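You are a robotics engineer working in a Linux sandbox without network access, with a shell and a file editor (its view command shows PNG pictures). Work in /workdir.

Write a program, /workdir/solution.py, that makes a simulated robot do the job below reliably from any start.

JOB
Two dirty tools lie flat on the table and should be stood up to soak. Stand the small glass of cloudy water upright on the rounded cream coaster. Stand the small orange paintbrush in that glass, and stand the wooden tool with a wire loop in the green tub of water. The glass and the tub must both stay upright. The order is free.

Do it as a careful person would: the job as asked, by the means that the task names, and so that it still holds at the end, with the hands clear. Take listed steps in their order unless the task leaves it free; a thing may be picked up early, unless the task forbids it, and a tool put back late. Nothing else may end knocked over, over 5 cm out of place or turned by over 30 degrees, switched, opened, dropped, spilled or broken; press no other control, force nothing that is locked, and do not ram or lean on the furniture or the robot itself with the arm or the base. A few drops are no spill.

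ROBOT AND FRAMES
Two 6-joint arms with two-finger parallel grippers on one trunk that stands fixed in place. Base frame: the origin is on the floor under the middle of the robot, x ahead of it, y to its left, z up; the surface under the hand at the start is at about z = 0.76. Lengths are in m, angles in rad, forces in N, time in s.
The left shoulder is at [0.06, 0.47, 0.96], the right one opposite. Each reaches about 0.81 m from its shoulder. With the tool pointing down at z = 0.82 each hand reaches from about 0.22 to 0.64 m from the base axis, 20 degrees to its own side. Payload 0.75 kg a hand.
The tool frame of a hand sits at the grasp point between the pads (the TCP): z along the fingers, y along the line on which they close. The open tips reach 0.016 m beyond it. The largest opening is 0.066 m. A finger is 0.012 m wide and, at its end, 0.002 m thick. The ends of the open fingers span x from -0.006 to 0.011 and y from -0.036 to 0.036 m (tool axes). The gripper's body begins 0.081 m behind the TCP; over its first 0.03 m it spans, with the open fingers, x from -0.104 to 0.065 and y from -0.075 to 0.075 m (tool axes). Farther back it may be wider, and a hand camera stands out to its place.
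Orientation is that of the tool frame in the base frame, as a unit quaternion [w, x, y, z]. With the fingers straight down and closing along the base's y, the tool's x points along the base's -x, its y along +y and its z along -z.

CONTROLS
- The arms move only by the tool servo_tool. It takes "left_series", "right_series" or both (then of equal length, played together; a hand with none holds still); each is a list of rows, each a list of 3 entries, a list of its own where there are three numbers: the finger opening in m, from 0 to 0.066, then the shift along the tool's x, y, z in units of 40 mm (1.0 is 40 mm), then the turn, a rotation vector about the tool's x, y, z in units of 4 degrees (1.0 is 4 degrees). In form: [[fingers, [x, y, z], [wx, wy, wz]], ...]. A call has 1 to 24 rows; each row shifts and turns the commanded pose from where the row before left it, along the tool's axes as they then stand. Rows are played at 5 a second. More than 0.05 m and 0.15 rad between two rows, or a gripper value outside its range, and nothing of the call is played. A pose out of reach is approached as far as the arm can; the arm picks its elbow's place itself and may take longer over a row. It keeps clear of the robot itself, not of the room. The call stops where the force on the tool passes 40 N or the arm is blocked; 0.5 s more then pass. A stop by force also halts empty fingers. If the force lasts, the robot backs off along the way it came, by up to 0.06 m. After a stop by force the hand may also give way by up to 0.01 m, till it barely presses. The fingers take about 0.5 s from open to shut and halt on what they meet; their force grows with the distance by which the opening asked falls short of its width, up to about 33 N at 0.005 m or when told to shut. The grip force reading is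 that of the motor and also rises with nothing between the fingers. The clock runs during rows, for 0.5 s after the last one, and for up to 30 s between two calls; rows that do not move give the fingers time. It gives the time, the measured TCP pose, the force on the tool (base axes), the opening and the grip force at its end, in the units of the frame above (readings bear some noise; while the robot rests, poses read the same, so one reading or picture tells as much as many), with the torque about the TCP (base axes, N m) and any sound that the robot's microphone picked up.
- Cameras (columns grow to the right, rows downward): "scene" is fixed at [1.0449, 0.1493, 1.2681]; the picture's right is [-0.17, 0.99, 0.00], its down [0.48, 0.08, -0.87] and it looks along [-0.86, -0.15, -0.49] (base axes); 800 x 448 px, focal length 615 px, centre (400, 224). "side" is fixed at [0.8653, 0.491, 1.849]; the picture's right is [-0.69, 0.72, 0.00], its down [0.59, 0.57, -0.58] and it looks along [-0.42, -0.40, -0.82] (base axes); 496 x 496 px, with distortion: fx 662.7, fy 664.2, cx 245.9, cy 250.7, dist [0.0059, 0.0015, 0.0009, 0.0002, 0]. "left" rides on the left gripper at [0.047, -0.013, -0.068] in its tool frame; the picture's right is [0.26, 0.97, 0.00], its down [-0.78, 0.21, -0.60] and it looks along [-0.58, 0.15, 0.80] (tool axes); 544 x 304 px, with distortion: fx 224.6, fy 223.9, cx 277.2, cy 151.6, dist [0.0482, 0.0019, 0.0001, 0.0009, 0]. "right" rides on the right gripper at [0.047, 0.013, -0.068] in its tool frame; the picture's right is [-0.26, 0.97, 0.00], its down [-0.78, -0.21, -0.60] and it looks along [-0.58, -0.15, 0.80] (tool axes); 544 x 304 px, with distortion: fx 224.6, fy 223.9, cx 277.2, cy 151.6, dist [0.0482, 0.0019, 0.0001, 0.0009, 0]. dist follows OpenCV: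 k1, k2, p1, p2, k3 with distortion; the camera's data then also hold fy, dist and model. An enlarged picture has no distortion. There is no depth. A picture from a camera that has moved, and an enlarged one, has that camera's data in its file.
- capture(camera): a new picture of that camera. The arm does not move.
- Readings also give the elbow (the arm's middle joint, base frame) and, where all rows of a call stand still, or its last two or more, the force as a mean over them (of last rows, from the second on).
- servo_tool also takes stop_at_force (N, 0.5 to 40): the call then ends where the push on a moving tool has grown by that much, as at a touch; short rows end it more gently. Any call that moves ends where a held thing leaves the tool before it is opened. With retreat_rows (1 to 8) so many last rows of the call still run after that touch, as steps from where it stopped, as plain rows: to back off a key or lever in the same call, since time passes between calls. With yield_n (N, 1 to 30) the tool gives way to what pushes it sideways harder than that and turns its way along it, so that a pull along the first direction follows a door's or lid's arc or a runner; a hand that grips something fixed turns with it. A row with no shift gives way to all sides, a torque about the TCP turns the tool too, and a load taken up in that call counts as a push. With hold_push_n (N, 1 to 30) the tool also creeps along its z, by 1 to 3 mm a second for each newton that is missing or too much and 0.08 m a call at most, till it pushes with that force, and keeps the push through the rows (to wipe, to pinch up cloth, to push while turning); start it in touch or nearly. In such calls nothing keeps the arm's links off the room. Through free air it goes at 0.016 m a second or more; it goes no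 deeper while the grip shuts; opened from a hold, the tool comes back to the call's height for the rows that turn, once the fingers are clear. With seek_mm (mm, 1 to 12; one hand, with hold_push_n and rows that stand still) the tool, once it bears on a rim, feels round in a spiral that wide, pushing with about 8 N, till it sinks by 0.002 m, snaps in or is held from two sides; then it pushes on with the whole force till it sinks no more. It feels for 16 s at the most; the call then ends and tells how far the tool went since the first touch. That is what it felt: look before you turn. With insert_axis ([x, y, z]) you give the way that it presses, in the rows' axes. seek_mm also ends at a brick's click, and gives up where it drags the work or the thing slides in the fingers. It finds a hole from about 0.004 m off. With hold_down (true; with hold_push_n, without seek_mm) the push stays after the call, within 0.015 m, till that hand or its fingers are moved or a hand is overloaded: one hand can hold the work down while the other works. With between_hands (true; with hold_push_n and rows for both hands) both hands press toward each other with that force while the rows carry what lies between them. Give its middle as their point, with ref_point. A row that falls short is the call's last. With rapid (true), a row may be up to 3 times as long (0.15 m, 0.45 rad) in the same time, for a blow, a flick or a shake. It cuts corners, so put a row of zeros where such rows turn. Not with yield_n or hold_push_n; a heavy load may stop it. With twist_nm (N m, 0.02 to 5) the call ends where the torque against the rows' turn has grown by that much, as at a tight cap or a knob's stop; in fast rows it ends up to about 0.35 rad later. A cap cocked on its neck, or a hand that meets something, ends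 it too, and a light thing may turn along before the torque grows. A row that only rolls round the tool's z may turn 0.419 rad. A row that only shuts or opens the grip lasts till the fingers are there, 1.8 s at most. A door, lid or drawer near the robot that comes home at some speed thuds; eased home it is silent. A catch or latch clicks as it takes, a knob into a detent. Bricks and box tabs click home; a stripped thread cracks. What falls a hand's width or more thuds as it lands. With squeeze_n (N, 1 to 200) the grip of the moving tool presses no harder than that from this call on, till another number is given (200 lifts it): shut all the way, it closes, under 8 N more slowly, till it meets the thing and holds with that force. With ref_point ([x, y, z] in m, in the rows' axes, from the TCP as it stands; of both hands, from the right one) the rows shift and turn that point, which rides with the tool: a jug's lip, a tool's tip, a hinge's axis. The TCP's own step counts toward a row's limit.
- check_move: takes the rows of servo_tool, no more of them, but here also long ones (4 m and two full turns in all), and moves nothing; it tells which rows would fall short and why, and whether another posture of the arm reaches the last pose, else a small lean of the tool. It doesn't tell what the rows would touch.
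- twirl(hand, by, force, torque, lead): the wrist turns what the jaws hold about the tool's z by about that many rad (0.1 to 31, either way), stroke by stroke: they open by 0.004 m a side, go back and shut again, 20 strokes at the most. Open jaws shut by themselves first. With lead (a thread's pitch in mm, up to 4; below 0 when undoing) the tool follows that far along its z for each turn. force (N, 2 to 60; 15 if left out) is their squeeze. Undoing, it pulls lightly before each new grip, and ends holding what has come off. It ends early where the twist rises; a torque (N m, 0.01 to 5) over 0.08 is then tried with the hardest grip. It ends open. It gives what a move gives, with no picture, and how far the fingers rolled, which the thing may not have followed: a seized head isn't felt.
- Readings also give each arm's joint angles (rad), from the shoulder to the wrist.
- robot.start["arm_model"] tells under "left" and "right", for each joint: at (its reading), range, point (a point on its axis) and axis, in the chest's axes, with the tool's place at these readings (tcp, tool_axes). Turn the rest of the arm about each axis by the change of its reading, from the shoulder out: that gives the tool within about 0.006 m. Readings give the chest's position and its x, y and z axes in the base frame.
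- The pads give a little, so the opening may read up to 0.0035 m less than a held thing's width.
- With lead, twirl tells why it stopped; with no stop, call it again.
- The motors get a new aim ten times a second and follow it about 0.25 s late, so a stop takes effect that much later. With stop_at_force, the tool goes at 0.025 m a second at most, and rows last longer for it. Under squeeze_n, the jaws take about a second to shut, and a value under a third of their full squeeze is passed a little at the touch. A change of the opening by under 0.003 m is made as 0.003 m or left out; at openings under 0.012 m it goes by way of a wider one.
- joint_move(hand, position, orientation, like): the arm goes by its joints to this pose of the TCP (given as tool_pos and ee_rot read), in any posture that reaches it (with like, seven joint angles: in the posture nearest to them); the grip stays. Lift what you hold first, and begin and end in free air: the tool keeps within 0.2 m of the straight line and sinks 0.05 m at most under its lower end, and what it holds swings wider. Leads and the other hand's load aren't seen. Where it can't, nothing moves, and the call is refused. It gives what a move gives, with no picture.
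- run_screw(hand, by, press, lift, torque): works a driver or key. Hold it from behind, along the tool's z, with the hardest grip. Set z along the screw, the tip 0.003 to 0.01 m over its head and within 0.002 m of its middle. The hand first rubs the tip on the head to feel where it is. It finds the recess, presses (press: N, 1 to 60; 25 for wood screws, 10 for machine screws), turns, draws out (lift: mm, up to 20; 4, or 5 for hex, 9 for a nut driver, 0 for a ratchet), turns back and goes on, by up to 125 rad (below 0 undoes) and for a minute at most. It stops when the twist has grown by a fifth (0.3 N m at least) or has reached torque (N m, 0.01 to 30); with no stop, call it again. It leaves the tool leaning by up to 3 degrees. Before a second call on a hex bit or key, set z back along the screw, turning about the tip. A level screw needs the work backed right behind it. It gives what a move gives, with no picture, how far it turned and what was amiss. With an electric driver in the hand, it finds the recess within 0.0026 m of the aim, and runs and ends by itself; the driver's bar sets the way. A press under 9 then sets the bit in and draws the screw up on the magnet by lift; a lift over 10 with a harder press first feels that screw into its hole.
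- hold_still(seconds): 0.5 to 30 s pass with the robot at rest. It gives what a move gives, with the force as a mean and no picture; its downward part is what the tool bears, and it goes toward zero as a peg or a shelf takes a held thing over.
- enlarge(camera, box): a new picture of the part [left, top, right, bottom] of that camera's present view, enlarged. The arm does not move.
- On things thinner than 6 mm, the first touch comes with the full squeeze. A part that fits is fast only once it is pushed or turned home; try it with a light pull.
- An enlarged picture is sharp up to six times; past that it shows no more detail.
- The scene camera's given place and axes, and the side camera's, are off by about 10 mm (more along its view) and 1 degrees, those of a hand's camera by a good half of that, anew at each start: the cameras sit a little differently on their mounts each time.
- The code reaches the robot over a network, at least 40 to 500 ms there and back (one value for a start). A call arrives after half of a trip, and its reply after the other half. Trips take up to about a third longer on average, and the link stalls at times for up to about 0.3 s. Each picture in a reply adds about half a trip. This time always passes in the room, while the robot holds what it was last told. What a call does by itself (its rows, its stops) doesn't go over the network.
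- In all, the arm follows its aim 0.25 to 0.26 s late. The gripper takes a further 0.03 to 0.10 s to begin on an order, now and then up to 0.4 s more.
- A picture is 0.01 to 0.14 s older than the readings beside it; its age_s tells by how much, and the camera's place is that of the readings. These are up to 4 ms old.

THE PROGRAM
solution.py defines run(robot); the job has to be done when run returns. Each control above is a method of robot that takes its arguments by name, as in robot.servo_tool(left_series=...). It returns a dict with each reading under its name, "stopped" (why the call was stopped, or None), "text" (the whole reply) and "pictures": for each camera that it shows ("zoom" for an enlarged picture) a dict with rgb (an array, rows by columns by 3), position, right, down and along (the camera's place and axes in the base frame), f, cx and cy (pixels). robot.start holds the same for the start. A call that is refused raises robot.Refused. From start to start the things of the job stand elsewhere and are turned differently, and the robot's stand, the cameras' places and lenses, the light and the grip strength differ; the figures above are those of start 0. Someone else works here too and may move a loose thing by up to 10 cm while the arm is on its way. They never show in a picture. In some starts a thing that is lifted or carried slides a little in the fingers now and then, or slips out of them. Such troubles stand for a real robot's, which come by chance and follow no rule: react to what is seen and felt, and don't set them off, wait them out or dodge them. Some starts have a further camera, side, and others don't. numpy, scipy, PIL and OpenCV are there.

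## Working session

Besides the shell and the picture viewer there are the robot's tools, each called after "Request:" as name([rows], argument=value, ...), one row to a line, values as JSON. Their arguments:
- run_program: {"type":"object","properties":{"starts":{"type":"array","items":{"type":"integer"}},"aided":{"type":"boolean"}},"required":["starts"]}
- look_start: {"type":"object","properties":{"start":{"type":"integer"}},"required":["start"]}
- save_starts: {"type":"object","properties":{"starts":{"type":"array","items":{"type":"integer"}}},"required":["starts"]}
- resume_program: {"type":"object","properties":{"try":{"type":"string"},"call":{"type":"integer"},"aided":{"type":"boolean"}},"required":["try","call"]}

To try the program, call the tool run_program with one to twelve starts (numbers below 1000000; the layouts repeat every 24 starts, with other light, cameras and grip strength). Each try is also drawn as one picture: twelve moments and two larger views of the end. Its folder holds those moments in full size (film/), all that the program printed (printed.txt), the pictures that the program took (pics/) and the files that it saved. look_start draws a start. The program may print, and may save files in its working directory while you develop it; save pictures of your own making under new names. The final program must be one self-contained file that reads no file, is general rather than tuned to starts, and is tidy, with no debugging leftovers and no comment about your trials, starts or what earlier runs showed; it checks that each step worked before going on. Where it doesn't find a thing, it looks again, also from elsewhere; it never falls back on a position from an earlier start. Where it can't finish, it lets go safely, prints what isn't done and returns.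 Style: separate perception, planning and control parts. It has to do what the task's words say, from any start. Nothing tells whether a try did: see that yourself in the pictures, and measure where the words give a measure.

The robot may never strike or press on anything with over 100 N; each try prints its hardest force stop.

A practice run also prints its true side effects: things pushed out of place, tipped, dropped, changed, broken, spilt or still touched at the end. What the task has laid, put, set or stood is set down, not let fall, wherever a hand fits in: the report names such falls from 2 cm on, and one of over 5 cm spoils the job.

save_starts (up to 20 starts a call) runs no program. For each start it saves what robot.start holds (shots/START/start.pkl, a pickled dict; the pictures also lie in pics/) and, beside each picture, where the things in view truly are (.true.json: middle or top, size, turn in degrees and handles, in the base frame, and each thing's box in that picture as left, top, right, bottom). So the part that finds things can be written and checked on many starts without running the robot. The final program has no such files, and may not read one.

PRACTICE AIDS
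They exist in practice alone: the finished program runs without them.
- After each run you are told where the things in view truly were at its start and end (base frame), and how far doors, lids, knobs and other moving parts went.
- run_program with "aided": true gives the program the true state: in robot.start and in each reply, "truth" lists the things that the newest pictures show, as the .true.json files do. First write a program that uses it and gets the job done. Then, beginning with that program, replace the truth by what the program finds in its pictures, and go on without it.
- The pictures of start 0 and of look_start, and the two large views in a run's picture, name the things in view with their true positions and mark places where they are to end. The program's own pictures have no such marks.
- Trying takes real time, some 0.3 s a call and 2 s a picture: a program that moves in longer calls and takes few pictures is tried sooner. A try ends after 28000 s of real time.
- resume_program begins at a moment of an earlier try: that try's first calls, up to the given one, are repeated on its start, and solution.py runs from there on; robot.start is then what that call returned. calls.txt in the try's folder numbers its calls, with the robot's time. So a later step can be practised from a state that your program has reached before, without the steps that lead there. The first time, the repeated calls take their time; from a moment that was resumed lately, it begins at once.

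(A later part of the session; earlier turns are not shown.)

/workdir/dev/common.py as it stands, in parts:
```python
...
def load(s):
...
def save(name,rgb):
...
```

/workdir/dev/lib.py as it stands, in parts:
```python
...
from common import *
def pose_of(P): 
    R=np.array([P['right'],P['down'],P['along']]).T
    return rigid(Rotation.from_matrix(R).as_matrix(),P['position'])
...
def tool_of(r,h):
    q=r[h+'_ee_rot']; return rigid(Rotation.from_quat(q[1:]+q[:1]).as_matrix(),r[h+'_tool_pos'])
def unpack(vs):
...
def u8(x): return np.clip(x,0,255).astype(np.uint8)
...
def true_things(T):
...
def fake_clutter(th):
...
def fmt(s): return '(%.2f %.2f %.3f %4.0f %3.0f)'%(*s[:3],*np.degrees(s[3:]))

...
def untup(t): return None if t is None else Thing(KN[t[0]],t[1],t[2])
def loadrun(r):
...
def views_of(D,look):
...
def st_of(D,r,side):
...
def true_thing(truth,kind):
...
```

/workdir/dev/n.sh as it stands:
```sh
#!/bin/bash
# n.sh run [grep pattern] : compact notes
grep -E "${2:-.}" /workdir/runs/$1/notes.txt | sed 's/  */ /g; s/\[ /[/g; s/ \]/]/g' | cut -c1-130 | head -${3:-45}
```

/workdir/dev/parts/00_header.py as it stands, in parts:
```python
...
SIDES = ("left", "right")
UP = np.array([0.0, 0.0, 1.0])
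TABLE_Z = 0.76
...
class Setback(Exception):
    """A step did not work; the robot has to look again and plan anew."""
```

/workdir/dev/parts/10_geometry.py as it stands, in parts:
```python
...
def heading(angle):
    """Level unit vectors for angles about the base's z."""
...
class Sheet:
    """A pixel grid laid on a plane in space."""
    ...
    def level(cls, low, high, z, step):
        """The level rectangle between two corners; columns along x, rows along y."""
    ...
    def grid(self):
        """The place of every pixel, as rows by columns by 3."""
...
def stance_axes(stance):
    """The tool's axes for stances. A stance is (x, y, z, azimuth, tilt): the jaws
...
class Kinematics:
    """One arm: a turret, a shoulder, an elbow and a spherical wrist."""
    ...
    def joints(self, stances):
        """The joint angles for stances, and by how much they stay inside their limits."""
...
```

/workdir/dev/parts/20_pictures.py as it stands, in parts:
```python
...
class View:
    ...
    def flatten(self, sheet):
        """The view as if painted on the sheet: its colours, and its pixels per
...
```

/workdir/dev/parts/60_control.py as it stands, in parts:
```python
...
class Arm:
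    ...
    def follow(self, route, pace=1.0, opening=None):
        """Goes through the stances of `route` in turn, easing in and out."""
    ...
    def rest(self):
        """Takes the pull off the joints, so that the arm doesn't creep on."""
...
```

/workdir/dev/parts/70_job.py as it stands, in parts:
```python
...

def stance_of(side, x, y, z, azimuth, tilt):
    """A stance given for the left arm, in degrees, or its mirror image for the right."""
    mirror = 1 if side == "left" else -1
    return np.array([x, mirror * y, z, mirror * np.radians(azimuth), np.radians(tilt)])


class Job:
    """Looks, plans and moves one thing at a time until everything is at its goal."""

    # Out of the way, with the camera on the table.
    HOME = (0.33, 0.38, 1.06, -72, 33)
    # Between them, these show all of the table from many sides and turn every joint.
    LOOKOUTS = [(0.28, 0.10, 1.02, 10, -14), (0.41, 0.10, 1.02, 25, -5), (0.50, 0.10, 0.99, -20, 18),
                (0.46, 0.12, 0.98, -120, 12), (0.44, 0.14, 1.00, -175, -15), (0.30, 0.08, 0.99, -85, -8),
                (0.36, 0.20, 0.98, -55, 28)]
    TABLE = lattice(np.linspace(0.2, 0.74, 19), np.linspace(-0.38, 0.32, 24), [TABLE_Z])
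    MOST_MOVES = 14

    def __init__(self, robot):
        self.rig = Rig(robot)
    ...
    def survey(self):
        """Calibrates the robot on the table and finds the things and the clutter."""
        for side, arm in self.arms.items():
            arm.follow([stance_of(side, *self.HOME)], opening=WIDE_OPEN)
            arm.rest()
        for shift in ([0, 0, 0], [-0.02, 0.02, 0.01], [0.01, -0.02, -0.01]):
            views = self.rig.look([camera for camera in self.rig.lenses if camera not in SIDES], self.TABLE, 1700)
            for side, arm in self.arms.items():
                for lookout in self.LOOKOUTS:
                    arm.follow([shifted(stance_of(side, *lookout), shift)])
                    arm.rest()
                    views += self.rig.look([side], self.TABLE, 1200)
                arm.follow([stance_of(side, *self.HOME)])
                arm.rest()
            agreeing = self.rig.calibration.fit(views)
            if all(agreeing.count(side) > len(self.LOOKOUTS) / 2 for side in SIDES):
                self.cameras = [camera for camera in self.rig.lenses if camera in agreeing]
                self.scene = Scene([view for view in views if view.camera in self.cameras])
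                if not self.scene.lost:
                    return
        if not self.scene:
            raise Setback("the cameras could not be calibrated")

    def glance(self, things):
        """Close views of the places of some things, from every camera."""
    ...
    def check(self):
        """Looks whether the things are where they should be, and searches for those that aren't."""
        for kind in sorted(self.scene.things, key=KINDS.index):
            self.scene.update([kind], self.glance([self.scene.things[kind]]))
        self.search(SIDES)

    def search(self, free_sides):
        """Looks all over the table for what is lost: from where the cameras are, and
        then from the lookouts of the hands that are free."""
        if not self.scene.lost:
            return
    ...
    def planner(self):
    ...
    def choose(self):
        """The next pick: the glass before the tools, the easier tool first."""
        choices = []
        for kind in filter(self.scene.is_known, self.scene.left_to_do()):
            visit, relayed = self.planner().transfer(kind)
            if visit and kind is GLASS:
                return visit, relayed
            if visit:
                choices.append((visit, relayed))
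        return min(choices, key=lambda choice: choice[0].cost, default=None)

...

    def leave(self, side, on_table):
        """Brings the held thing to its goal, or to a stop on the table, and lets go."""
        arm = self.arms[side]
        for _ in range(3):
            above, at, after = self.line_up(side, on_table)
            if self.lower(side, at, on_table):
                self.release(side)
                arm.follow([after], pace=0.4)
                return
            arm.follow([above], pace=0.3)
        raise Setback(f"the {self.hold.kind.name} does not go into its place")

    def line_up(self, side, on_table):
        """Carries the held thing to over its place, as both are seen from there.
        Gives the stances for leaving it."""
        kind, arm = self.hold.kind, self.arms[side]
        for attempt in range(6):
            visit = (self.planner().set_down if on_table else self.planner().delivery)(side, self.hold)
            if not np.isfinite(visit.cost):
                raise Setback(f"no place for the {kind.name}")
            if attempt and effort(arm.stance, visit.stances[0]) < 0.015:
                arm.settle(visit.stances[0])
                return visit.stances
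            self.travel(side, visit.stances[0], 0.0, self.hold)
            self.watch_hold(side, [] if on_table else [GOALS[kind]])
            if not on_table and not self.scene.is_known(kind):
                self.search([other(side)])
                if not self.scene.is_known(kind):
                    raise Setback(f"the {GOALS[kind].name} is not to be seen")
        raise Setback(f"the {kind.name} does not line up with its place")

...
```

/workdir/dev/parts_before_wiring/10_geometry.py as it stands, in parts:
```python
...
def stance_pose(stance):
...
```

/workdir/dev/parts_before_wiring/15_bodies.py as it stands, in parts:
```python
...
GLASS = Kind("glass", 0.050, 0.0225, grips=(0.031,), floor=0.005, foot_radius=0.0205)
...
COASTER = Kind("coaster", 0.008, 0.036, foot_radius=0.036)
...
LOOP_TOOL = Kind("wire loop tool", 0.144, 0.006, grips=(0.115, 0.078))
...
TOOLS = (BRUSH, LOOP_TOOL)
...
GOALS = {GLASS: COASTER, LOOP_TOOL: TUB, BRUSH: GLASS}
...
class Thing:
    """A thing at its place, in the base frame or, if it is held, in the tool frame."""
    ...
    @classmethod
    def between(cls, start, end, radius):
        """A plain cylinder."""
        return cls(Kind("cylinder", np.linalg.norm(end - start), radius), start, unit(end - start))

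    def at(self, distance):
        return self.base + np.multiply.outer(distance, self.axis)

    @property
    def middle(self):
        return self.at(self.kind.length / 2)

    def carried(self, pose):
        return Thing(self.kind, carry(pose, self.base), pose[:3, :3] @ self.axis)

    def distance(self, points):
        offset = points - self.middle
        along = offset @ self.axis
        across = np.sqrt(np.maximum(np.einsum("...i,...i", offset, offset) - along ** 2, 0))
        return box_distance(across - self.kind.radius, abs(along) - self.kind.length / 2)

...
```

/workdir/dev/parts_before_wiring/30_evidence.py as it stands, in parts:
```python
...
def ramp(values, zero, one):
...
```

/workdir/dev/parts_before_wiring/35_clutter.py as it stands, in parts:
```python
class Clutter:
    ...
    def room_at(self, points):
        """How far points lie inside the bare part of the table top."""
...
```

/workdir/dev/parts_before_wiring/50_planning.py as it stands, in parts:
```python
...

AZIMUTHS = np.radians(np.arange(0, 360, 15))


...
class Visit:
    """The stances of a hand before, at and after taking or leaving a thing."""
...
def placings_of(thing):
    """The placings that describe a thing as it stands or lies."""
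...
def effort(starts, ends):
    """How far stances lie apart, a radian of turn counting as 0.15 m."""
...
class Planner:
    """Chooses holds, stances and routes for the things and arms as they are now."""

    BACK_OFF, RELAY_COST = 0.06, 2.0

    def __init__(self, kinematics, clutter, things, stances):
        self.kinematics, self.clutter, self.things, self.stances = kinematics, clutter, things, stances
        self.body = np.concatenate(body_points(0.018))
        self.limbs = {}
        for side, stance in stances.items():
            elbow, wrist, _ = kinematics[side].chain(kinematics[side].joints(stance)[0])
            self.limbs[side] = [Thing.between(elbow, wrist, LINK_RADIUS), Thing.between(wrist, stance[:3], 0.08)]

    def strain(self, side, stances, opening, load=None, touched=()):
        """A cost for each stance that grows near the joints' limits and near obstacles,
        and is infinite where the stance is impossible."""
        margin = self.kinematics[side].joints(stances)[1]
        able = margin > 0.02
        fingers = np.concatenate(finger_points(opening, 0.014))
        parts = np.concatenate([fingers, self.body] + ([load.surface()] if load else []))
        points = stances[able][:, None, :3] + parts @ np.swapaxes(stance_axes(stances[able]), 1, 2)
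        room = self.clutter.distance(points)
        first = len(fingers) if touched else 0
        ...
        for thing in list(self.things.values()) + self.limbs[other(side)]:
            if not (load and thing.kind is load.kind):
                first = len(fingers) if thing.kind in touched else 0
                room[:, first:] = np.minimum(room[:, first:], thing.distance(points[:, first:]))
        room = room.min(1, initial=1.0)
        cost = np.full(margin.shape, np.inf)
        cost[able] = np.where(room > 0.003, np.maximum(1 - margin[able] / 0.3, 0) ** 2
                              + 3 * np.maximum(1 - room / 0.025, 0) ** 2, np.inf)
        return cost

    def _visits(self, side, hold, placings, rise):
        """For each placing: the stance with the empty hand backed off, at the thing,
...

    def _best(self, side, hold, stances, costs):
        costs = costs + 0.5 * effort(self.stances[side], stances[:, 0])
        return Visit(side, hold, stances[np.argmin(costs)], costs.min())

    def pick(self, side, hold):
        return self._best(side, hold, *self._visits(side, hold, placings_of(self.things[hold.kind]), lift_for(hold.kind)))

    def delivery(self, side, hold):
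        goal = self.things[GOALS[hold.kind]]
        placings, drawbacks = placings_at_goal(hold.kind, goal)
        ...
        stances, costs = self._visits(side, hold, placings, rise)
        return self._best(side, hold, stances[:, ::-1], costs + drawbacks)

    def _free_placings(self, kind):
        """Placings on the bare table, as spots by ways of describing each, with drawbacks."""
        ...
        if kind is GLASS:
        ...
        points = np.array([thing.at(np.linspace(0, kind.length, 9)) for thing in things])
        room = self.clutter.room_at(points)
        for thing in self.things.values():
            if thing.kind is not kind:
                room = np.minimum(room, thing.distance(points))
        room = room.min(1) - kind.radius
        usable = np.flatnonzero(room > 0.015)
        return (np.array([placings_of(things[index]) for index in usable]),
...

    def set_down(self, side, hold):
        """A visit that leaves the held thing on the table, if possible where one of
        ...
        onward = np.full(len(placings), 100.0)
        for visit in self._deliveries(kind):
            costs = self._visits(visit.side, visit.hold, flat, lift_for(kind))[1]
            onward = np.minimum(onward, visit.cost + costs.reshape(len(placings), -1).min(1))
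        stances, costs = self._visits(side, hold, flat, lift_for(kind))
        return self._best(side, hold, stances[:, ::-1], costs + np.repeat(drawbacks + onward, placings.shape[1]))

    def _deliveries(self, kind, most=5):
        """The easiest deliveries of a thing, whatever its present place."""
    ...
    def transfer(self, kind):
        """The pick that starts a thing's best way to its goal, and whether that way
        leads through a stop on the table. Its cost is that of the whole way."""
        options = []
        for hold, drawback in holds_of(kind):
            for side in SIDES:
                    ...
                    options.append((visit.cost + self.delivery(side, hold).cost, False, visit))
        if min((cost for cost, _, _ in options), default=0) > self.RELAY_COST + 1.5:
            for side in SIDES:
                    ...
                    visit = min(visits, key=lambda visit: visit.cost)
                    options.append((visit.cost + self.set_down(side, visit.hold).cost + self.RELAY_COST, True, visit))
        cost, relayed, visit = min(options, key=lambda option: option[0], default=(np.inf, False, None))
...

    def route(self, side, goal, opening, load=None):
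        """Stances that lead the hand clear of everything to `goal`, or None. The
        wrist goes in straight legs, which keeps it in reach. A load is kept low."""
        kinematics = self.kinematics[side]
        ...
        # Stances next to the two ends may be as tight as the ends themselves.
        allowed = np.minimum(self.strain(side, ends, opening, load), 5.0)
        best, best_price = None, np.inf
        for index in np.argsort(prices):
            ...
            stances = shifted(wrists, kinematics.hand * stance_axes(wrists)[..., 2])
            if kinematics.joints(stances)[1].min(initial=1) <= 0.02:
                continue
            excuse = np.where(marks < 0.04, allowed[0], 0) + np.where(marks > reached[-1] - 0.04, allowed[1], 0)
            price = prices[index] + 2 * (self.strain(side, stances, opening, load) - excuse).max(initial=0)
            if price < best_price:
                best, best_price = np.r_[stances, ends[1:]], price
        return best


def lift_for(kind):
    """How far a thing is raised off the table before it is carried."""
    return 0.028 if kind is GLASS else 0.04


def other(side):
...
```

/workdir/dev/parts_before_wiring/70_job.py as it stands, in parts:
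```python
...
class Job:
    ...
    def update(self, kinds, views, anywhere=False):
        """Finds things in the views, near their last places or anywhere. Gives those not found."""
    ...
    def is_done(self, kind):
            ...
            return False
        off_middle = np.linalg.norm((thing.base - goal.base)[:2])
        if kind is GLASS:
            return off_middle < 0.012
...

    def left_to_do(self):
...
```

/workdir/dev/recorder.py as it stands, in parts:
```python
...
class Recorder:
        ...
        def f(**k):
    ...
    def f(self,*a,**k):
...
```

```bash
cd /workdir/dev && export OMP_NUM_THREADS=1 OPENBLAS_NUM_THREADS=1 && sed -i 's/^def pose_of/def stance_pose(s): return rigid(stance_axes(s),s[:3])\ndef pose_of/' lib.py && cat > m1.py <<'P'
from lib import *
import sys
for r in sys.argv[1:]:
    D=loadrun(r); last={}
    for n,t,x in D['trace']:
        o=last.get(x['name'])
        if o and np.linalg.norm(np.subtract(o[2]['centre'],x['centre'])[:2])>0.02 and abs(o[2]['centre'][2]-x['centre'][2])<0.003 and x['centre'][2]<0.795:
            print(r,x['name'],o[0],o[2]['centre'],o[2].get('yaw'),'->',n,x['centre'],x.get('yaw'))
            for e in D['events']:
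                if o[0]-8<=e[0]<=n+1:
                    side=[k for k in e[2] if 'series' in k][0][:-7]; p=np.array(e[3][side+'_tool_pos'])
                    print('   ',e[0],round(e[3]['time'],1),side,len(e[2][side+'_series']),'old',((p-o[2]['centre'])*1e3).round(),round(np.linalg.norm(p-o[2]['centre'])*1e3),'new',round(np.linalg.norm(p-x['centre'])*1e3))
        last[x['name']]=(n,t,x)
P
python3 m1.py 014_start10 012_start8 | head -30
cat > c1.py <<'P'
from lib import *
ims=[]
for r in ['014_start9','014_start10','014_start11','014_start14']:
    D=loadrun(r); l=D['looks'][1]; t=true_thing(l['truth'],COASTER); f=untup(l['found']); vs=views_of(D,l)
    print(r,[x for n,x in l['truth'].items() if 'coaster' in n][0]['size'],[x for n,x in l['truth'].items() if 'coaster' in n][0]['yaw'])
    sh=Sheet.level(f.base[:2]-0.05,f.base[:2]+0.05,TABLE_Z+0.008,0.0004); acc=0; w=0
    for v in vs:
        c,d=v.flatten(sh); k=(d/1000.)**2*(v.camera in SIDES); acc=acc+c*k[...,None]; w=w+k
    im=u8(acc/(w[...,None]+1e-6)); cv2.circle(im,(125,125),90,(255,0,0),1); ims.append(im)
    c,d=vs[0].flatten(sh); im=u8(c); cv2.circle(im,(125,125),90,(255,0,0),1); ims.append(im)
save('c',grid(ims,4))
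P
python3 c1.py
```

```text
014_start10 wire loop tool 166 [0.23, -0.112, 0.766] -94.0 -> 167 [0.243, -0.052, 0.765] -94.0
    159 171.9 left 16 old [ 40. 275. 184.] 333 new 285
    160 175.6 left 16 old [ 4. 54. 69.] 88 new 71
    161 176.4 left 1 old [ 5. 54. 69.] 88 new 71
    166 178.2 left 2 old [ 1. 53. 70.] 87 new 72
    167 180.7 left 9 old [ 3. 44. 20.] 48 new 29
    168 181.5 left 1 old [ 2. 43. 18.] 47 new 28
012_start8 small paintbrush 149 [0.447, -0.07, 0.762] -109.0 -> 150 [0.432, -0.123, 0.762] -109.0
    141 149.4 right 14 old [-88. -97. 198.] 237 new 216
    142 152.8 right 14 old [-118. -308.  303.] 448 new 409
    143 154.0 right 3 old [-118. -308.  304.] 448 new 409
    144 154.7 right 1 old [-118. -308.  304.] 448 new 410
    149 159.3 right 14 old [ -56. -143.  186.] 241 new 211
    150 162.7 right 14 old [10. 28. 70.] 76 new 110
    151 163.5 right 1 old [13. 30. 73.] 80 new 114
014_start9 [0.07, 0.07, 0.008] -117.0
014_start10 [0.07, 0.07, 0.008] 115.0
014_start11 [0.07, 0.07, 0.008] -85.0
014_start14 [0.07, 0.07, 0.008] 154.0
```

View /workdir/view/c.png

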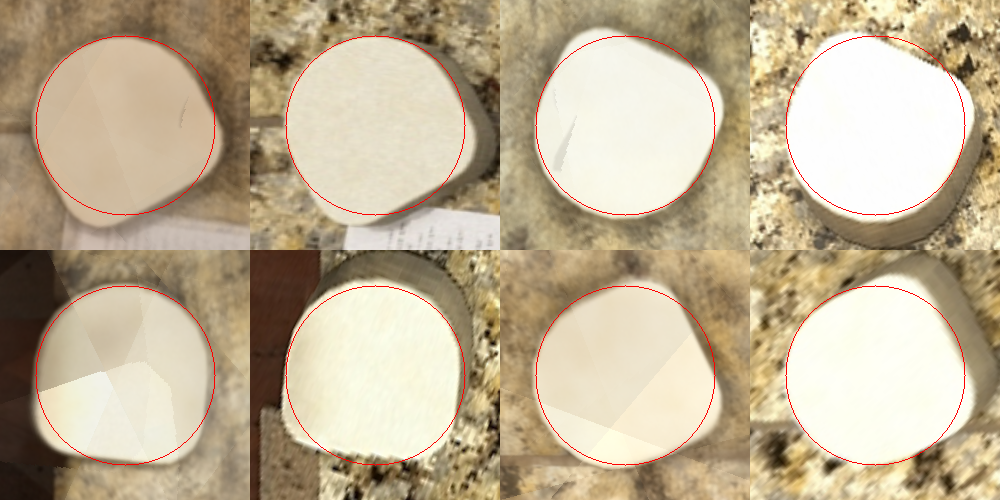

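```bash
cd /workdir/dev && ./n.sh 014_start9 '^\[(2[3-9][0-9]|3[0-2][0-9]) ' 30; cat > m2.py <<'P'
from lib import *
import sys
D=loadrun(sys.argv[1]); a,b=int(sys.argv[2]),int(sys.argv[3])
def stance(p):
    az=np.arctan2(-p[0,1],p[1,1]); return np.r_[p[:3,3],az,np.arctan2(p[:3,2]@heading(az),-p[2,2])]
for n,name,k,r in D['events']:
    if a<=n<=b:
        side=[x for x in k if 'series' in x][0][:-7]; p,q=st_of(D,r,side); K=D['calib'].kinematics[side]; s=stance(p)
        print(n,side[0],len(k[side+'_series']),fmt(s),q.round(2),'margin %.2f'%K.joints(s)[1],np.round(r[side+'_ft_force']),round(r[side+'_gripper_width']*1e3,1))
P
python3 m2.py 014_start9 236 280
```

```text
[235 257s] touched [1.5 0.3 -0.7] fz -2.20
[236 259s] gripped w 9.20 fz 0.30
[241 262s] L26 hand wire nv 4 cert 3.88 shift [0.6 -0.1 -3.1] 1.35 err [-5.7 -1.7 1.9] 1.38
[249 273s] L27 hand wire nv 4 cert 2.62 shift [2.3 1.8 1.5] 0.91 err [1.4 -6.3 2.3] 1.31
[249 273s] L28 near tub nv 4 cert 1.72 shift [1.1 -0.8 0.] err [0.7 -7.1 0.] 0.00
[256 277s] L29 hand wire nv 4 cert 2.65 shift [-4. -2. -0.4] 1.55 err [-1. -6.9 0.7] 1.94
[256 277s] L30 near tub nv 4 cert 1.66 shift [1. 0.1 0.] err [1.7 -7. 0.] 0.00
[263 281s] L31 hand wire nv 4 cert 2.63 shift [3.4 2.3 0.3] 1.74 err [2.3 -6.4 1.9] 1.19
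[263 281s] L32 near tub nv 4 cert 1.73 shift [-1.1 -0.2 0.] err [0.6 -7.2 0.] 0.00
[270 285s] L33 hand wire nv 4 cert 2.58 shift [-2.3 -2.6 -1.] 2.49 err [-1.6 -7. 1.3] 0.91
[270 285s] L34 near tub nv 4 cert 1.67 shift [0.8 -0.1 0.] err [1.4 -7.4 0.] 0.00
[277 289s] L35 hand wire nv 4 cert 2.60 shift [0.4 2. 1.2] 1.53 err [0.7 -7.1 1.1] 0.45
[277 289s] L36 near tub nv 4 cert 1.70 shift [-0.5 -0.1 0.] err [0.9 -7.5 0.] 0.00
[277 289s] LET_GO <run_path>.Setback: no clear way for the right arm
[284 300s] L37 hand wire nv 4 cert 2.52 shift [1.3 -0.3 0.3] 2.20 err [-1.7 -3.2 1.1] 1.39
[290 306s] L38 hand wire nv 4 cert 2.27 shift [-1.6 -1.5 0.] 0.68 err [-4.3 -0.6 -0.2] 1.92
[296 312s] L39 hand wire nv 4 cert 2.54 shift [-1.1 0.8 -0.3] 1.91 err [-2.5 -4.8 0.5] 3.68
[302 316s] L40 hand wire nv 4 cert 2.62 shift [1.5 -0.1 0.2] 0.35 err [-2.4 -4.2 0.5] 2.96
[308 324s] L41 hand wire nv 4 cert 3.24 shift [1.3 -0.5 -0.4] 0.91 err [-1.6 0.3 -0.2] 1.09
[314 331s] L42 hand wire nv 4 cert 3.03 shift [-0.7 -0.2 1.1] 0.40 err [-4.1 -4.9 0.5] 1.48
[324 342s] touched [6. 2.7 2.3] fz 2.80
[325 344s] MOVED wire loop tool [-1. -1. -5.] since 324
236 r 8 (0.27 -0.31 0.776    3  -8) [0.64 0.26 2.37 0.03 0.58 0.44] margin 0.44 [2. 1. 0.] 9.2
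237 r 10 (0.27 -0.31 0.817    3  -8) [0.63 0.13 2.35 0.02 0.74 0.46] margin 0.60 [ -1.   0. -12.] 9.2
242 r 21 (0.30 -0.10 0.932  -65 -39) [0.76 0.25 1.85 0.73 0.94 1.41] margin 0.81 [ -8. -10.   2.] 9.2
243 r 21 (0.58 0.09 0.942 -122 -66) [0.81 1.06 0.62 0.54 0.32 2.45] margin 0.14 [-19. -16.   4.] 9.2
244 r 1 (0.58 0.09 0.945 -122 -66) [0.81 1.07 0.6  0.5  0.34 2.48] margin 0.11 [-21. -17.   3.] 9.2
250 r 7 (0.57 0.09 0.934 -110 -71) [0.76 1.08 0.68 1.13 0.45 1.8 ] margin 0.15 [14. 14. -6.] 9.2
251 r 1 (0.57 0.09 0.938 -110 -71) [0.76 1.08 0.65 1.1  0.46 1.83] margin 0.14 [-19. -16.   6.] 9.2
257 r 7 (0.58 0.09 0.957 -122 -65) [0.8  1.08 0.54 0.45 0.4  2.53] margin 0.05 [ 1. -1.  1.] 9.2
258 r 1 (0.59 0.09 0.960 -122 -65) [0.8  1.09 0.49 0.41 0.42 2.56] margin -0.00 [-22. -19.   0.] 9.2
264 r 7 (0.57 0.09 0.925 -110 -71) [0.76 1.07 0.71 1.15 0.44 1.79] margin 0.15 [ 21.  18. -10.] 9.2
265 r 1 (0.57 0.09 0.929 -110 -70) [0.76 1.08 0.68 1.1  0.44 1.83] margin 0.14 [-18. -15.   6.] 9.2
271 r 6 (0.59 0.09 0.938 -120 -67) [0.79 1.08 0.61 0.66 0.34 2.32] margin 0.13 [-4. -4. -4.] 9.2
272 r 1 (0.59 0.09 0.943 -120 -67) [0.79 1.09 0.57 0.62 0.35 2.35] margin 0.08 [-21. -15.   4.] 9.2
278 r 8 (0.59 0.09 0.989 -120 -68) [0.79 1.1  0.4  0.47 0.48 2.52] margin -0.09 [-21. -16.   2.] 9.2
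279 r 20 (0.48 -0.08 0.815 -107  -9) [0.76 0.85 1.06 0.02 1.03 2.53] margin 0.37 [-16. -16.   2.] 9.2
280 r 1 (0.49 -0.08 0.818 -107  -9) [0.76 0.85 1.05 0.02 1.04 2.53] margin 0.36 [-6. -7.  2.] 9.2
```

```bash
cd /workdir/dev && cat p1.py
```

```text
from lib import *
import time,sys
HOME=np.array([0.33,0.38,1.06,np.radians(-72),np.radians(33)]); H={'left':HOME,'right':HOME*[1,-1,1,-1,1]}
for s in map(int,sys.argv[1:]):
    d,th=load(s)
    if not all(n in th for n in NAMES): print(s,'missing'); continue
    K={h:Kinematics(d['arm_model'][h],d['chest position']) for h in SIDES}; T=true_things(th); c=fake_clutter(th); out=[]; t0=time.time()
    for kind in (GLASS,LOOP_TOOL,BRUSH):
        for leg in range(3):
            P=Planner(K,c,T,dict(H)); v,rel=P.transfer(kind)
            if v is None: out.append(kind.name[:5]+' NONE'); break
            r0=P.route(v.side,v.stances[0],0.066)
            P=Planner(K,c,T,{**H,v.side:v.stances[2]}); w=P.set_down(v.side,v.hold) if rel else P.delivery(v.side,v.hold)
            r1=P.route(v.side,w.stances[0],2*kind.radius,v.hold)
            T[kind]=v.hold.carried(stance_pose(w.stances[1]))
            r2=Planner(K,c,T,{**H,v.side:w.stances[2]}).route(v.side,H[v.side],opening_for(kind))
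            dl=np.degrees(np.arctan2(-v.hold.axis[0],-v.hold.axis[2])); 
            out.append('%s %s%s %.1f t%.0f>%.0f%s%s'%(kind.name[:5],v.side[0],'~' if rel else '',v.cost,np.degrees(v.stances[1,4]),np.degrees(w.stances[1,4]),'' if kind is GLASS or rel else ' l%.0f'%(dl-np.degrees(w.stances[1,4])),''.join(' NOROUTE%d'%i for i,r in enumerate((r0,r1,r2)) if r is None))+(' z%.0f'%(1e3*(r1[:,2].max()-max(v.stances[2,2],w.stances[0,2]))) if r1 is not None else ''))
            if not rel: break
    print(s,' | '.join(out),'%.0fs'%(time.time()-t0),flush=True)
```

```bash
cd /workdir/dev && cat > ed.py <<'P'
def sub(f,a,b):
    f='/workdir/dev/'+('parts/'+f if f[0].isdigit() else f); s=open(f).read(); assert s.count(a)==1,(f,s.count(a),a); open(f,'w').write(s.replace(a,b))
P
python3 - <<'P'
from ed import sub
f='50_planning.py'
sub(f,'''    BACK_OFF, RELAY_COST = 0.06, 2.0
''','''    BACK_OFF = 0.06
    LEAST_MARGIN = 0.02     # to the joints' limits
''')
sub(f,'''    def strain(self, side, stances, opening, load=None, touched=()):''','''    def strain(self, side, stances, opening, load=None, touched=(), least_margin=LEAST_MARGIN):''')
sub(f,'able = margin > 0.02','able = margin > least_margin')
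sub(f,'''            if not (load and thing.kind is load.kind):
''','''            if not (load and (thing.kind is load.kind or thing.is_standing and GOALS.get(thing.kind) is load.kind)):
''')
sub(f,'''np.where(room > 0.003, np.maximum(1 - margin[able] / 0.3, 0) ** 2
''','''np.where(room > 0.003, 2 * np.maximum(1 - margin[able] / 0.33, 0) ** 2
''')
sub(f,'''    def _best(self, side, hold, stances, costs):
        costs = costs + 0.5 * effort(self.stances[side], stances[:, 0])
        return Visit(side, hold, stances[np.argmin(costs)], costs.min())

    def pick(self, side, hold):
        return self._best(side, hold, *self._visits(side, hold, placings_of(self.things[hold.kind]), lift_for(hold.kind)))

    def delivery(self, side, hold):
''','''    def _best(self, side, hold, stances, costs, like):
        """The cheapest visit. One like a visit already begun is preferred."""
        costs = costs + 0.5 * effort(self.stances[side], stances[:, 0])
        if like:
            costs += 30 * np.minimum(effort(like.stances[1], stances[:, 1]), 0.05)
        return Visit(side, hold, stances[np.argmin(costs)], costs.min())

    def pick(self, side, hold, like=None):
        stances, costs = self._visits(side, hold, placings_of(self.things[hold.kind]), lift_for(hold.kind))
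        return self._best(side, hold, stances, costs, like)

    def delivery(self, side, hold, like=None):
''')
sub(f,'''costs + drawbacks)

''','''costs + drawbacks, like)

    def _room_at(self, points, ignored):
        """How far points on the table are from its edge, from clutter and from the things not ignored."""
        rooms = [thing.distance(points) for thing in self.things.values() if thing.kind not in ignored]
        return np.min([self.clutter.room_at(points), *rooms], 0)

''')
sub(f,'''        room = self.clutter.room_at(points)
        for thing in self.things.values():
            if thing.kind is not kind:
                room = np.minimum(room, thing.distance(points))
        room = room.min(1) - kind.radius
''','''        room = self._room_at(points, [kind]).min(1) - kind.radius
''')
sub(f,'def set_down(self, side, hold):','def set_down(self, side, hold, like=None):')
sub(f,'''placings.shape[1]))
''','''placings.shape[1]), like)
''')
sub(f,'''        options = []
        for hold, drawback''','''        options, relay_cost = [], 2.0 if kind is GLASS else 1.0
        for hold, drawback''')
sub(f,'> self.RELAY_COST + 1.5:','> relay_cost + 1.0:')
sub(f,'.cost + self.RELAY_COST, True','.cost + relay_cost, True')
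sub(f,'''A load is kept low."""''','''A load is kept low,
        and over the bare table."""''')
sub(f,'''        allowed = np.minimum(self.strain(side, ends, opening, load), 5.0)
''','''        least_margin = min(self.LEAST_MARGIN, kinematics.joints(ends[0])[1] - self.LEAST_MARGIN)
        allowed = np.minimum(self.strain(side, ends, opening, load, (), least_margin), 5.0)
''')
sub(f,'''            if kinematics.joints(stances)[1].min(initial=1) <= 0.02:
                continue
            excuse = np.where(marks < 0.04, allowed[0], 0) + np.where(marks > reached[-1] - 0.04, allowed[1], 0)
            price = prices[index] + 2 * (self.strain(side, stances, opening, load) - excuse).max(initial=0)
''','''            price = prices[index] + (self._exposure(stances, load) if load else 0)
            if price >= best_price or kinematics.joints(stances)[1].min(initial=1) <= least_margin:
                continue
            excuse = np.where(marks < 0.04, allowed[0], 0) + np.where(marks > reached[-1] - 0.04, allowed[1], 0)
            price += 2 * (self.strain(side, stances, opening, load, (), least_margin) - excuse).max(initial=0)
''')
sub(f,'''                best, best_price = np.r_[stances, ends[1:]], price
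        return best
''','''                best, best_price = np.r_[stances, ends[1:]], price
        return best

    def _exposure(self, stances, load):
        """A cost for the stances in which a load is over anything but the bare table or its goal."""
        spots = stances[:, :3] + stance_axes(stances) @ load.middle
        spots[:, 2] = TABLE_Z
        return 0.08 * ramp(self._room_at(spots, [load.kind, GOALS[load.kind]]), 0.04, 0.01).sum()
''')
sub('15_bodies.py','''    def carried(self, pose):''','''    @property
    def is_standing(self):
        return self.axis[2] > 0.4

    def carried(self, pose):''')
sub('38_scene.py','''        off_middle = np.linalg.norm((thing.base - goal.base)[:2])
        return thing.axis[2] > 0.4 and''','''        off_middle = np.linalg.norm((thing.at(kind.length / 4) - goal.base)[:2])
        return thing.is_standing and''')
f='70_job.py'
sub(f,'''        for kind in filter(self.scene.is_known, self.scene.left_to_do()):
            visit''','''        for kind in filter(self.scene.is_known, self.scene.left_to_do()):
            if kind in TOOLS and self.scene.things[kind].is_standing:
                continue
            visit''')
sub(f,'''        self.scene.update([kind], self.glance([self.scene.things[kind]]))
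        visit = self.planner().pick(side, visit.hold)
        if kind in self.scene.lost or not np.isfinite(visit.cost) or effort(arm.stance, visit.stances[0]) > 0.05:
            raise Setback(f"the {kind.name} is not where it was")
        before, at, raised = visit.stances
        arm.follow([before], pace=0.45)
        if kind''','''        visit = self.aim_again(visit)
        before, at, _ = visit.stances
        arm.follow([at + (before - at) * (0.65 if kind is GLASS else 0.35)], pace=0.4)
        arm.rest()
        visit = self.aim_again(visit)
        _, at, raised = visit.stances
        if kind''')
sub(f,'''    def leave(self, side, on_table):''','''    def aim_again(self, visit):
        """The same pick, aimed at where the thing is now seen."""
        kind = visit.hold.kind
        self.scene.update([kind], self.glance([self.scene.things[kind]]))
        again = self.planner().pick(visit.side, visit.hold, visit)
        if kind in self.scene.lost or np.isinf(again.cost) or effort(visit.stances[1], again.stances[1]) > 0.015:
            raise Setback(f"the {kind.name} is not where it was")
        return again

    def leave(self, side, on_table):''')
sub(f,'''        kind, arm = self.hold.kind, self.arms[side]
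        for attempt in range(6):
            visit = (self.planner().set_down if on_table else self.planner().delivery)(side, self.hold)
            if not np.isfinite(visit.cost):
                raise Setback(f"no place for the {kind.name}")
            if attempt and effort(arm.stance, visit.stances[0]) < 0.015:
                arm.settle''','''        kind, arm, visit = self.hold.kind, self.arms[side], None
        for _ in range(6):
            plan = self.planner().set_down if on_table else self.planner().delivery
            last, visit = visit, plan(side, self.hold, visit)
            if np.isinf(visit.cost):
                raise Setback(f"no place for the {kind.name}")
            if last and effort(last.stances[0], visit.stances[0]) < 0.02:
                arm.follow(visit.stances[:1], pace=0.3)
                arm.settle''')
sub('p1.py',"+(' z%.0f'","+' m%.2f'%min(K[v.side].joints(v.stances)[1].min(),K[v.side].joints(w.stances)[1].min())+(' z%.0f'")
P
./build.sh; export OMP_NUM_THREADS=1 OPENBLAS_NUM_THREADS=1; (python3 p1.py $(seq 0 11) > /tmp/a.txt & python3 p1.py $(seq 12 23) > /tmp/b.txt; wait); cat /tmp/a.txt /tmp/b.txt
```

```text
0 glass r 1.0 t25>25 m0.25 z0 | wire  r~ 2.2 t0>0 m0.21 z69 | wire  l 0.7 t8>-47 l-35 m0.32 z8 | paint r 1.0 t8>-59 l-23 m0.37 z8 5s
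1 glass r 0.7 t11>11 m0.31 z0 | wire  l 1.8 t-16>-71 l-35 m0.20 z0 | paint r 1.0 t8>-59 l-23 m0.35 z0 2s
2 glass l 0.6 t11>11 m0.36 z0 | wire  r~ 2.0 t0>0 m0.25 z0 | wire  l 0.8 t-8>50 l32 m0.30 z11 | paint r~ 2.4 t8>8 m0.25 z0 | paint r 1.0 t-8>59 l23 m0.30 z9 11s
3 glass r 0.9 t25>25 m0.28 z0 | wire  l 1.2 t0>55 l35 m0.20 z0 | paint r 1.1 t-8>59 l23 m0.35 z9 3s
4 glass r 0.9 t18>18 m0.27 z0 | wire  r~ 1.9 t0>0 m0.25 z0 | wire  l 0.8 t-8>47 l35 m0.37 z31 | paint r 1.0 t-8>59 l23 m0.41 z10 6s
5 glass l 0.8 t18>18 m0.27 z0 | wire  r 1.1 t-8>50 l32 m0.22 z28 | paint r~ 2.5 t16>16 m0.29 z0 | paint r 1.0 t-8>59 l23 m0.32 z10 8s
6 glass r 1.1 t32>32 m0.27 z0 | wire  l 1.2 t8>63 l35 m0.30 z0 | paint r 1.0 t-8>59 l23 m0.32 z11 2s
7 glass r 0.9 t25>25 m0.32 z0 | wire  r~ 2.0 t0>0 m0.28 z0 | wire  l 0.9 t8>-47 l-35 m0.27 z26 | paint r 1.1 t8>-59 l-23 m0.35 z10 6s
8 glass r 0.8 t25>25 m0.33 z0 | wire  r~ 1.9 t0>0 m0.29 z0 | wire  l 0.8 t-8>47 l35 m0.31 z27 | paint r 1.9 t0>67 l23 m0.15 z9 5s
9 glass r 0.8 t4>4 m0.33 z0 | wire  r~ 2.9 t0>0 m0.34 z0 | wire  l 1.7 t-16>42 l32 m0.14 z26 | paint r 1.0 t8>-59 l-23 m0.40 z11 5s
10 glass l 0.7 t18>18 m0.33 z0 | wire  l 1.0 t-8>47 l35 m0.34 z0 | paint r 1.0 t-8>59 l23 m0.43 z11 2s
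11 glass l 0.6 t-3>-3 m0.33 z0 | wire  r~ 2.0 t0>0 m0.41 z0 | wire  l 0.8 t8>-47 l-35 m0.34 z0 | paint r 1.7 t8>75 l23 m0.25 z0 6s
12 glass r 0.9 t25>25 m0.28 z0 | wire  l 2.0 t-8>-66 l-32 m0.14 z0 | paint l 1.8 t-16>51 l23 m0.17 z8 2s
13 glass r 0.8 t18>18 m0.29 z29 | wire  r~ 2.0 t0>0 m0.38 z0 | wire  r~ 2.0 t0>0 m0.39 z0 | wire  r~ 2.0 t0>0 m0.39 z0 | paint r 1.0 t-8>59 l23 m0.37 z7 10s
14 glass l 1.3 t32>32 m0.21 z0 | wire  l 1.8 t-16>-71 l-35 m0.16 z0 | paint r 1.2 t8>-59 l-23 m0.28 z9 2s
15 glass r 1.1 t32>32 m0.26 z0 | wire  r~ 2.3 t0>0 m0.28 z0 | wire  l 1.1 t-8>50 l32 m0.32 z28 | paint r 1.2 t16>-51 l-23 m0.30 z8 5s
16 glass l 1.9 t18>18 m0.14 z0 | wire  l 0.9 t0>55 l35 m0.34 z34 | paint r 1.5 t8>-59 l-23 m0.32 z9 2s
17 glass r 1.0 t32>32 m0.27 z0 | wire  r~ 2.6 t0>0 m0.34 z0 | wire  l 1.5 t-24>34 l32 m0.23 z11 | paint r 1.8 t8>75 l23 m0.23 z18 4s
18 glass l 0.5 t4>4 m0.40 z0 | wire  l 1.6 t-8>-63 l-35 m0.23 z26 | paint r~ 4.5 t32>32 m0.13 z0 | paint r 1.0 t-8>59 l23 m0.35 z10 9s
19 glass l 0.6 t11>11 m0.36 z0 | wire  l 1.1 t24>-34 l-32 m0.30 z26 | paint r 1.1 t8>-59 l-23 m0.41 z0 2s
20 glass l 0.5 t4>4 m0.61 z0 | wire  l 1.6 t-32>26 l32 m0.20 z25 | paint r~ 5.1 t40>40 m0.29 z0 | paint r 1.0 t-8>59 l23 m0.35 z0 9s
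21 glass r 0.9 t25>25 m0.33 z0 | wire  r~ 2.1 t0>0 m0.38 z0 | wire  l 1.0 t-8>47 l35 m0.22 z33 | paint r 1.1 t8>-59 l-23 m0.38 z9 6s
22 glass l 3.9 t25>25 m0.10 z0 | wire  r~ 2.0 t0>0 m0.25 z0 | wire  l 0.7 t-8>47 l35 m0.40 z32 | paint r 1.8 t-24>43 l23 m0.27 z12 11s
23 glass r 1.4 t32>32 m0.22 z0 | wire  r~ 2.0 t0>0 m0.33 z0 | wire  l 0.9 t-16>42 l32 m0.31 z10 | paint r 2.1 t16>-51 l-23 m0.14 z0 7s
```

```bash
cd /workdir/dev && export OMP_NUM_THREADS=1 OPENBLAS_NUM_THREADS=1 && cat > p2.py <<'P'
from lib import *
HOME=np.array([0.33,0.38,1.06,np.radians(-72),np.radians(33)]); H={'left':HOME,'right':HOME*[1,-1,1,-1,1]}
d,th=load(13); K={h:Kinematics(d['arm_model'][h],d['chest position']) for h in SIDES}; T=true_things(th); c=fake_clutter(th)
T[GLASS]=Thing(GLASS,T[COASTER].at(0.008),UP); kind=LOOP_TOOL
print({k.name:t.middle.round(3) for k,t in T.items()})
for leg in range(2):
    P=Planner(K,c,T,dict(H)); v,rel=P.transfer(kind); print(v.side,rel,v.cost,fmt(v.stances[1]))
    for x in P._deliveries(kind): p=P.pick(x.side,x.hold); print('  deliv',x.side,'%.2f'%x.cost,x.hold.base.round(3),fmt(x.stances[1]),'pick %.2f'%p.cost,fmt(p.stances[1]),K[x.side].joints(p.stances)[1].round(2))
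    P=Planner(K,c,T,{**H,v.side:v.stances[2]}); w=P.set_down(v.side,v.hold); print(' set',w.cost,fmt(w.stances[1]))
    T[kind]=v.hold.carried(stance_pose(w.stances[1])); print(T[kind].base.round(3),T[kind].axis.round(2))
P
python3 p2.py
```

```text
{'glass': array([0.316, 0.063, 0.793]), 'coaster': array([0.316, 0.063, 0.764]), 'paintbrush': array([ 0.475, -0.177,  0.763]), 'wire loop tool': array([ 0.366, -0.044,  0.766]), 'tub': array([0.543, 0.098, 0.792])}
right True 2.0365475252087473 (0.37 -0.04 0.776   30   0)
  deliv left 0.51 [0.114 0.    0.027] (0.54 0.05 0.868  -90  47) pick inf (0.40 -0.02 0.777   30  -8) [-0.28 -0.11 -0.28]
  deliv left 0.55 [0.115 0.    0.01 ] (0.56 0.05 0.867  -75  55) pick inf (0.40 -0.02 0.776   30   0) [-0.18 -0.01 -0.08]
  deliv left 0.55 [0.111 0.    0.043] (0.56 0.05 0.870  -75  39) pick inf (0.41 -0.02 0.777   30 -16) [-0.28 -0.28 -0.28]
  deliv left 0.58 [-0.114  0.     0.027] (0.59 0.11 0.868 -165 -47) pick inf (0.40 -0.02 0.755   30 -172) [-1.07 -1.07 -1.08]
  deliv left 0.62 [-0.115  0.     0.01 ] (0.59 0.11 0.867 -165 -55) pick inf (0.40 -0.02 0.756   30 -180) [-1.24 -1.24 -1.24]
 set 100.01063014581274 (0.39 -0.06 0.776   30   0)
[ 0.318 -0.096  0.766] [0.87 0.5  0.  ]
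right True 2.0311268274958962 (0.39 -0.06 0.776   30   0)
  deliv left 0.51 [0.114 0.    0.027] (0.54 0.05 0.868  -90  47) pick inf (0.42 -0.04 0.777   30  -8) [-0.28 -0.28 -0.28]
  deliv left 0.55 [0.115 0.    0.01 ] (0.56 0.05 0.867  -75  55) pick inf (0.42 -0.04 0.776   30   0) [-0.28 -0.28 -0.28]
  deliv left 0.55 [0.111 0.    0.043] (0.56 0.05 0.870  -75  39) pick inf (0.42 -0.04 0.777   30 -16) [-0.28 -0.28 -0.28]
  deliv left 0.58 [-0.114  0.     0.027] (0.59 0.11 0.868 -165 -47) pick inf (0.42 -0.04 0.755   30 -172) [-1.07 -1.08 -1.08]
  deliv left 0.62 [-0.115  0.     0.01 ] (0.59 0.11 0.867 -165 -55) pick inf (0.42 -0.04 0.756   30 -180) [-1.24 -1.24 -1.24]
 set 100.0 (0.39 -0.06 0.776   30   0)
[ 0.318 -0.096  0.766] [0.87 0.5  0.  ]
```

```bash
cd /workdir/dev && python3 - <<'P'
from ed import sub
f='50_planning.py'
sub(f,'''AZIMUTHS = np.radians(np.arange(0, 360, 15))
''','''def stance_of(side, x, y, z, azimuth, tilt):
    """A stance given for the left arm, in degrees, or its mirror image for the right."""
    mirror = 1 if side == "left" else -1
    return np.array([x, mirror * y, z, mirror * np.radians(azimuth), np.radians(tilt)])


AZIMUTHS = np.radians(np.arange(0, 360, 15))
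# Out of the way, with the camera on the table.
HOMES = {side: stance_of(side, 0.33, 0.38, 1.06, -72, 33) for side in SIDES}
''')
sub(f,'''        for visit in self._deliveries(kind):
            costs = self._visits(''','''        later = Planner(self.kinematics, self.clutter, self.things, HOMES)
        for visit in later._deliveries(kind):
            costs = later._visits(''')
sub(f,'2.0 if kind is GLASS else 1.0','2.0 if kind is GLASS else 1.4')
f='70_job.py'
sub(f,'''def stance_of(side, x, y, z, azimuth, tilt):
    """A stance given for the left arm, in degrees, or its mirror image for the right."""
    mirror = 1 if side == "left" else -1
    return np.array([x, mirror * y, z, mirror * np.radians(azimuth), np.radians(tilt)])


''','')
sub(f,'''    # Out of the way, with the camera on the table.
    HOME = (0.33, 0.38, 1.06, -72, 33)
''','')
s=open('parts/'+f).read().replace('stance_of(side, *self.HOME)','HOMES[side]'); open('parts/'+f,'w').write(s)
P
./build.sh; export OMP_NUM_THREADS=1 OPENBLAS_NUM_THREADS=1; (python3 p1.py $(seq 0 11) > /tmp/a.txt & python3 p1.py $(seq 12 23) > /tmp/b.txt; wait); cat /tmp/a.txt /tmp/b.txt | grep -E '~|NO|m0.1'; ./build.sh recorder.py
```

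```text
0 glass r 1.0 t25>25 m0.25 z0 | wire  r~ 2.6 t0>0 m0.21 z69 | wire  l 0.7 t8>-47 l-35 m0.32 z8 | paint r 1.0 t8>-59 l-23 m0.37 z8 4s
2 glass l 0.6 t11>11 m0.36 z0 | wire  r~ 2.4 t0>0 m0.35 z0 | wire  l 0.9 t-8>50 l32 m0.30 z28 | paint r~ 2.8 t8>8 m0.25 z0 | paint l 1.0 t-8>59 l23 m0.33 z9 11s
4 glass r 0.9 t18>18 m0.27 z0 | wire  r~ 2.3 t0>0 m0.35 z0 | wire  l 0.8 t-8>47 l35 m0.32 z31 | paint r 1.0 t-8>59 l23 m0.41 z10 6s
5 glass l 0.8 t18>18 m0.27 z0 | wire  r 1.1 t-8>50 l32 m0.22 z28 | paint r~ 2.9 t16>16 m0.29 z0 | paint l 1.0 t-8>59 l23 m0.34 z9 8s
7 glass r 0.9 t25>25 m0.32 z0 | wire  r~ 2.4 t0>0 m0.35 z0 | wire  l 0.8 t-8>47 l35 m0.30 z10 | paint r 1.1 t8>-59 l-23 m0.35 z10 6s
8 glass r 0.8 t25>25 m0.33 z0 | wire  r~ 2.3 t0>0 m0.40 z0 | wire  l 0.8 t8>-47 l-35 m0.38 z0 | paint r 1.9 t0>67 l23 m0.15 z9 5s
9 glass r 0.8 t4>4 m0.33 z0 | wire  r~ 3.3 t0>0 m0.34 z0 | wire  l 1.7 t-16>42 l32 m0.14 z26 | paint r 1.0 t8>-59 l-23 m0.40 z11 5s
11 glass l 0.6 t-3>-3 m0.33 z0 | wire  r 2.3 t-8>-66 l-32 m0.11 z0 | paint r 1.7 t8>75 l23 m0.25 z0 1s
12 glass r 0.9 t25>25 m0.28 z0 | wire  l 2.0 t-8>-66 l-32 m0.14 z0 | paint l 1.8 t-16>51 l23 m0.17 z8 2s
13 glass r 0.8 t18>18 m0.29 z29 | wire  r~ 2.4 t0>0 m0.30 z0 | wire  l 0.9 t-8>47 l35 m0.31 z0 | paint r 1.0 t-8>59 l23 m0.37 z7 5s
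14 glass l 1.3 t32>32 m0.21 z0 | wire  l 1.8 t-16>-71 l-35 m0.16 z0 | paint r 1.2 t8>-59 l-23 m0.28 z9 2s
15 glass r 1.1 t32>32 m0.26 z0 | wire  r~ 2.7 t0>0 m0.34 z0 | wire  l 1.1 t-8>50 l32 m0.32 z10 | paint r 1.2 t16>-51 l-23 m0.30 z8 5s
16 glass l 1.9 t18>18 m0.14 z0 | wire  l 0.9 t0>55 l35 m0.34 z34 | paint r 1.5 t8>-59 l-23 m0.32 z9 2s
17 glass r 1.0 t32>32 m0.27 z0 | wire  r~ 3.0 t0>0 m0.34 z0 | wire  l 1.5 t-24>34 l32 m0.23 z11 | paint r 1.8 t8>75 l23 m0.23 z18 4s
18 glass l 0.5 t4>4 m0.40 z0 | wire  l 1.6 t-8>-63 l-35 m0.23 z26 | paint r~ 4.9 t32>32 m0.13 z30 | paint l 1.1 t-8>59 l23 m0.30 z39 9s
20 glass l 0.5 t4>4 m0.61 z0 | wire  l 1.6 t-32>26 l32 m0.20 z25 | paint r~ 5.5 t40>40 m0.29 z0 | paint r 1.0 t-8>59 l23 m0.35 z0 10s
21 glass r 0.9 t25>25 m0.33 z0 | wire  r~ 2.5 t0>0 m0.38 z0 | wire  l 1.0 t-8>47 l35 m0.22 z33 | paint r 1.1 t8>-59 l-23 m0.38 z9 6s
22 glass l 3.9 t25>25 m0.10 z0 | wire  r~ 2.4 t0>0 m0.37 z0 | wire  l 0.8 t0>55 l35 m0.29 z0 | paint r 1.3 t-16>51 l23 m0.27 z10 11s
23 glass r 1.4 t32>32 m0.22 z0 | wire  r~ 2.4 t0>0 m0.30 z0 | wire  l 0.8 t-8>47 l35 m0.31 z0 | paint r 2.1 t16>-51 l-23 m0.14 z0 5s
unused: ['_time']
```

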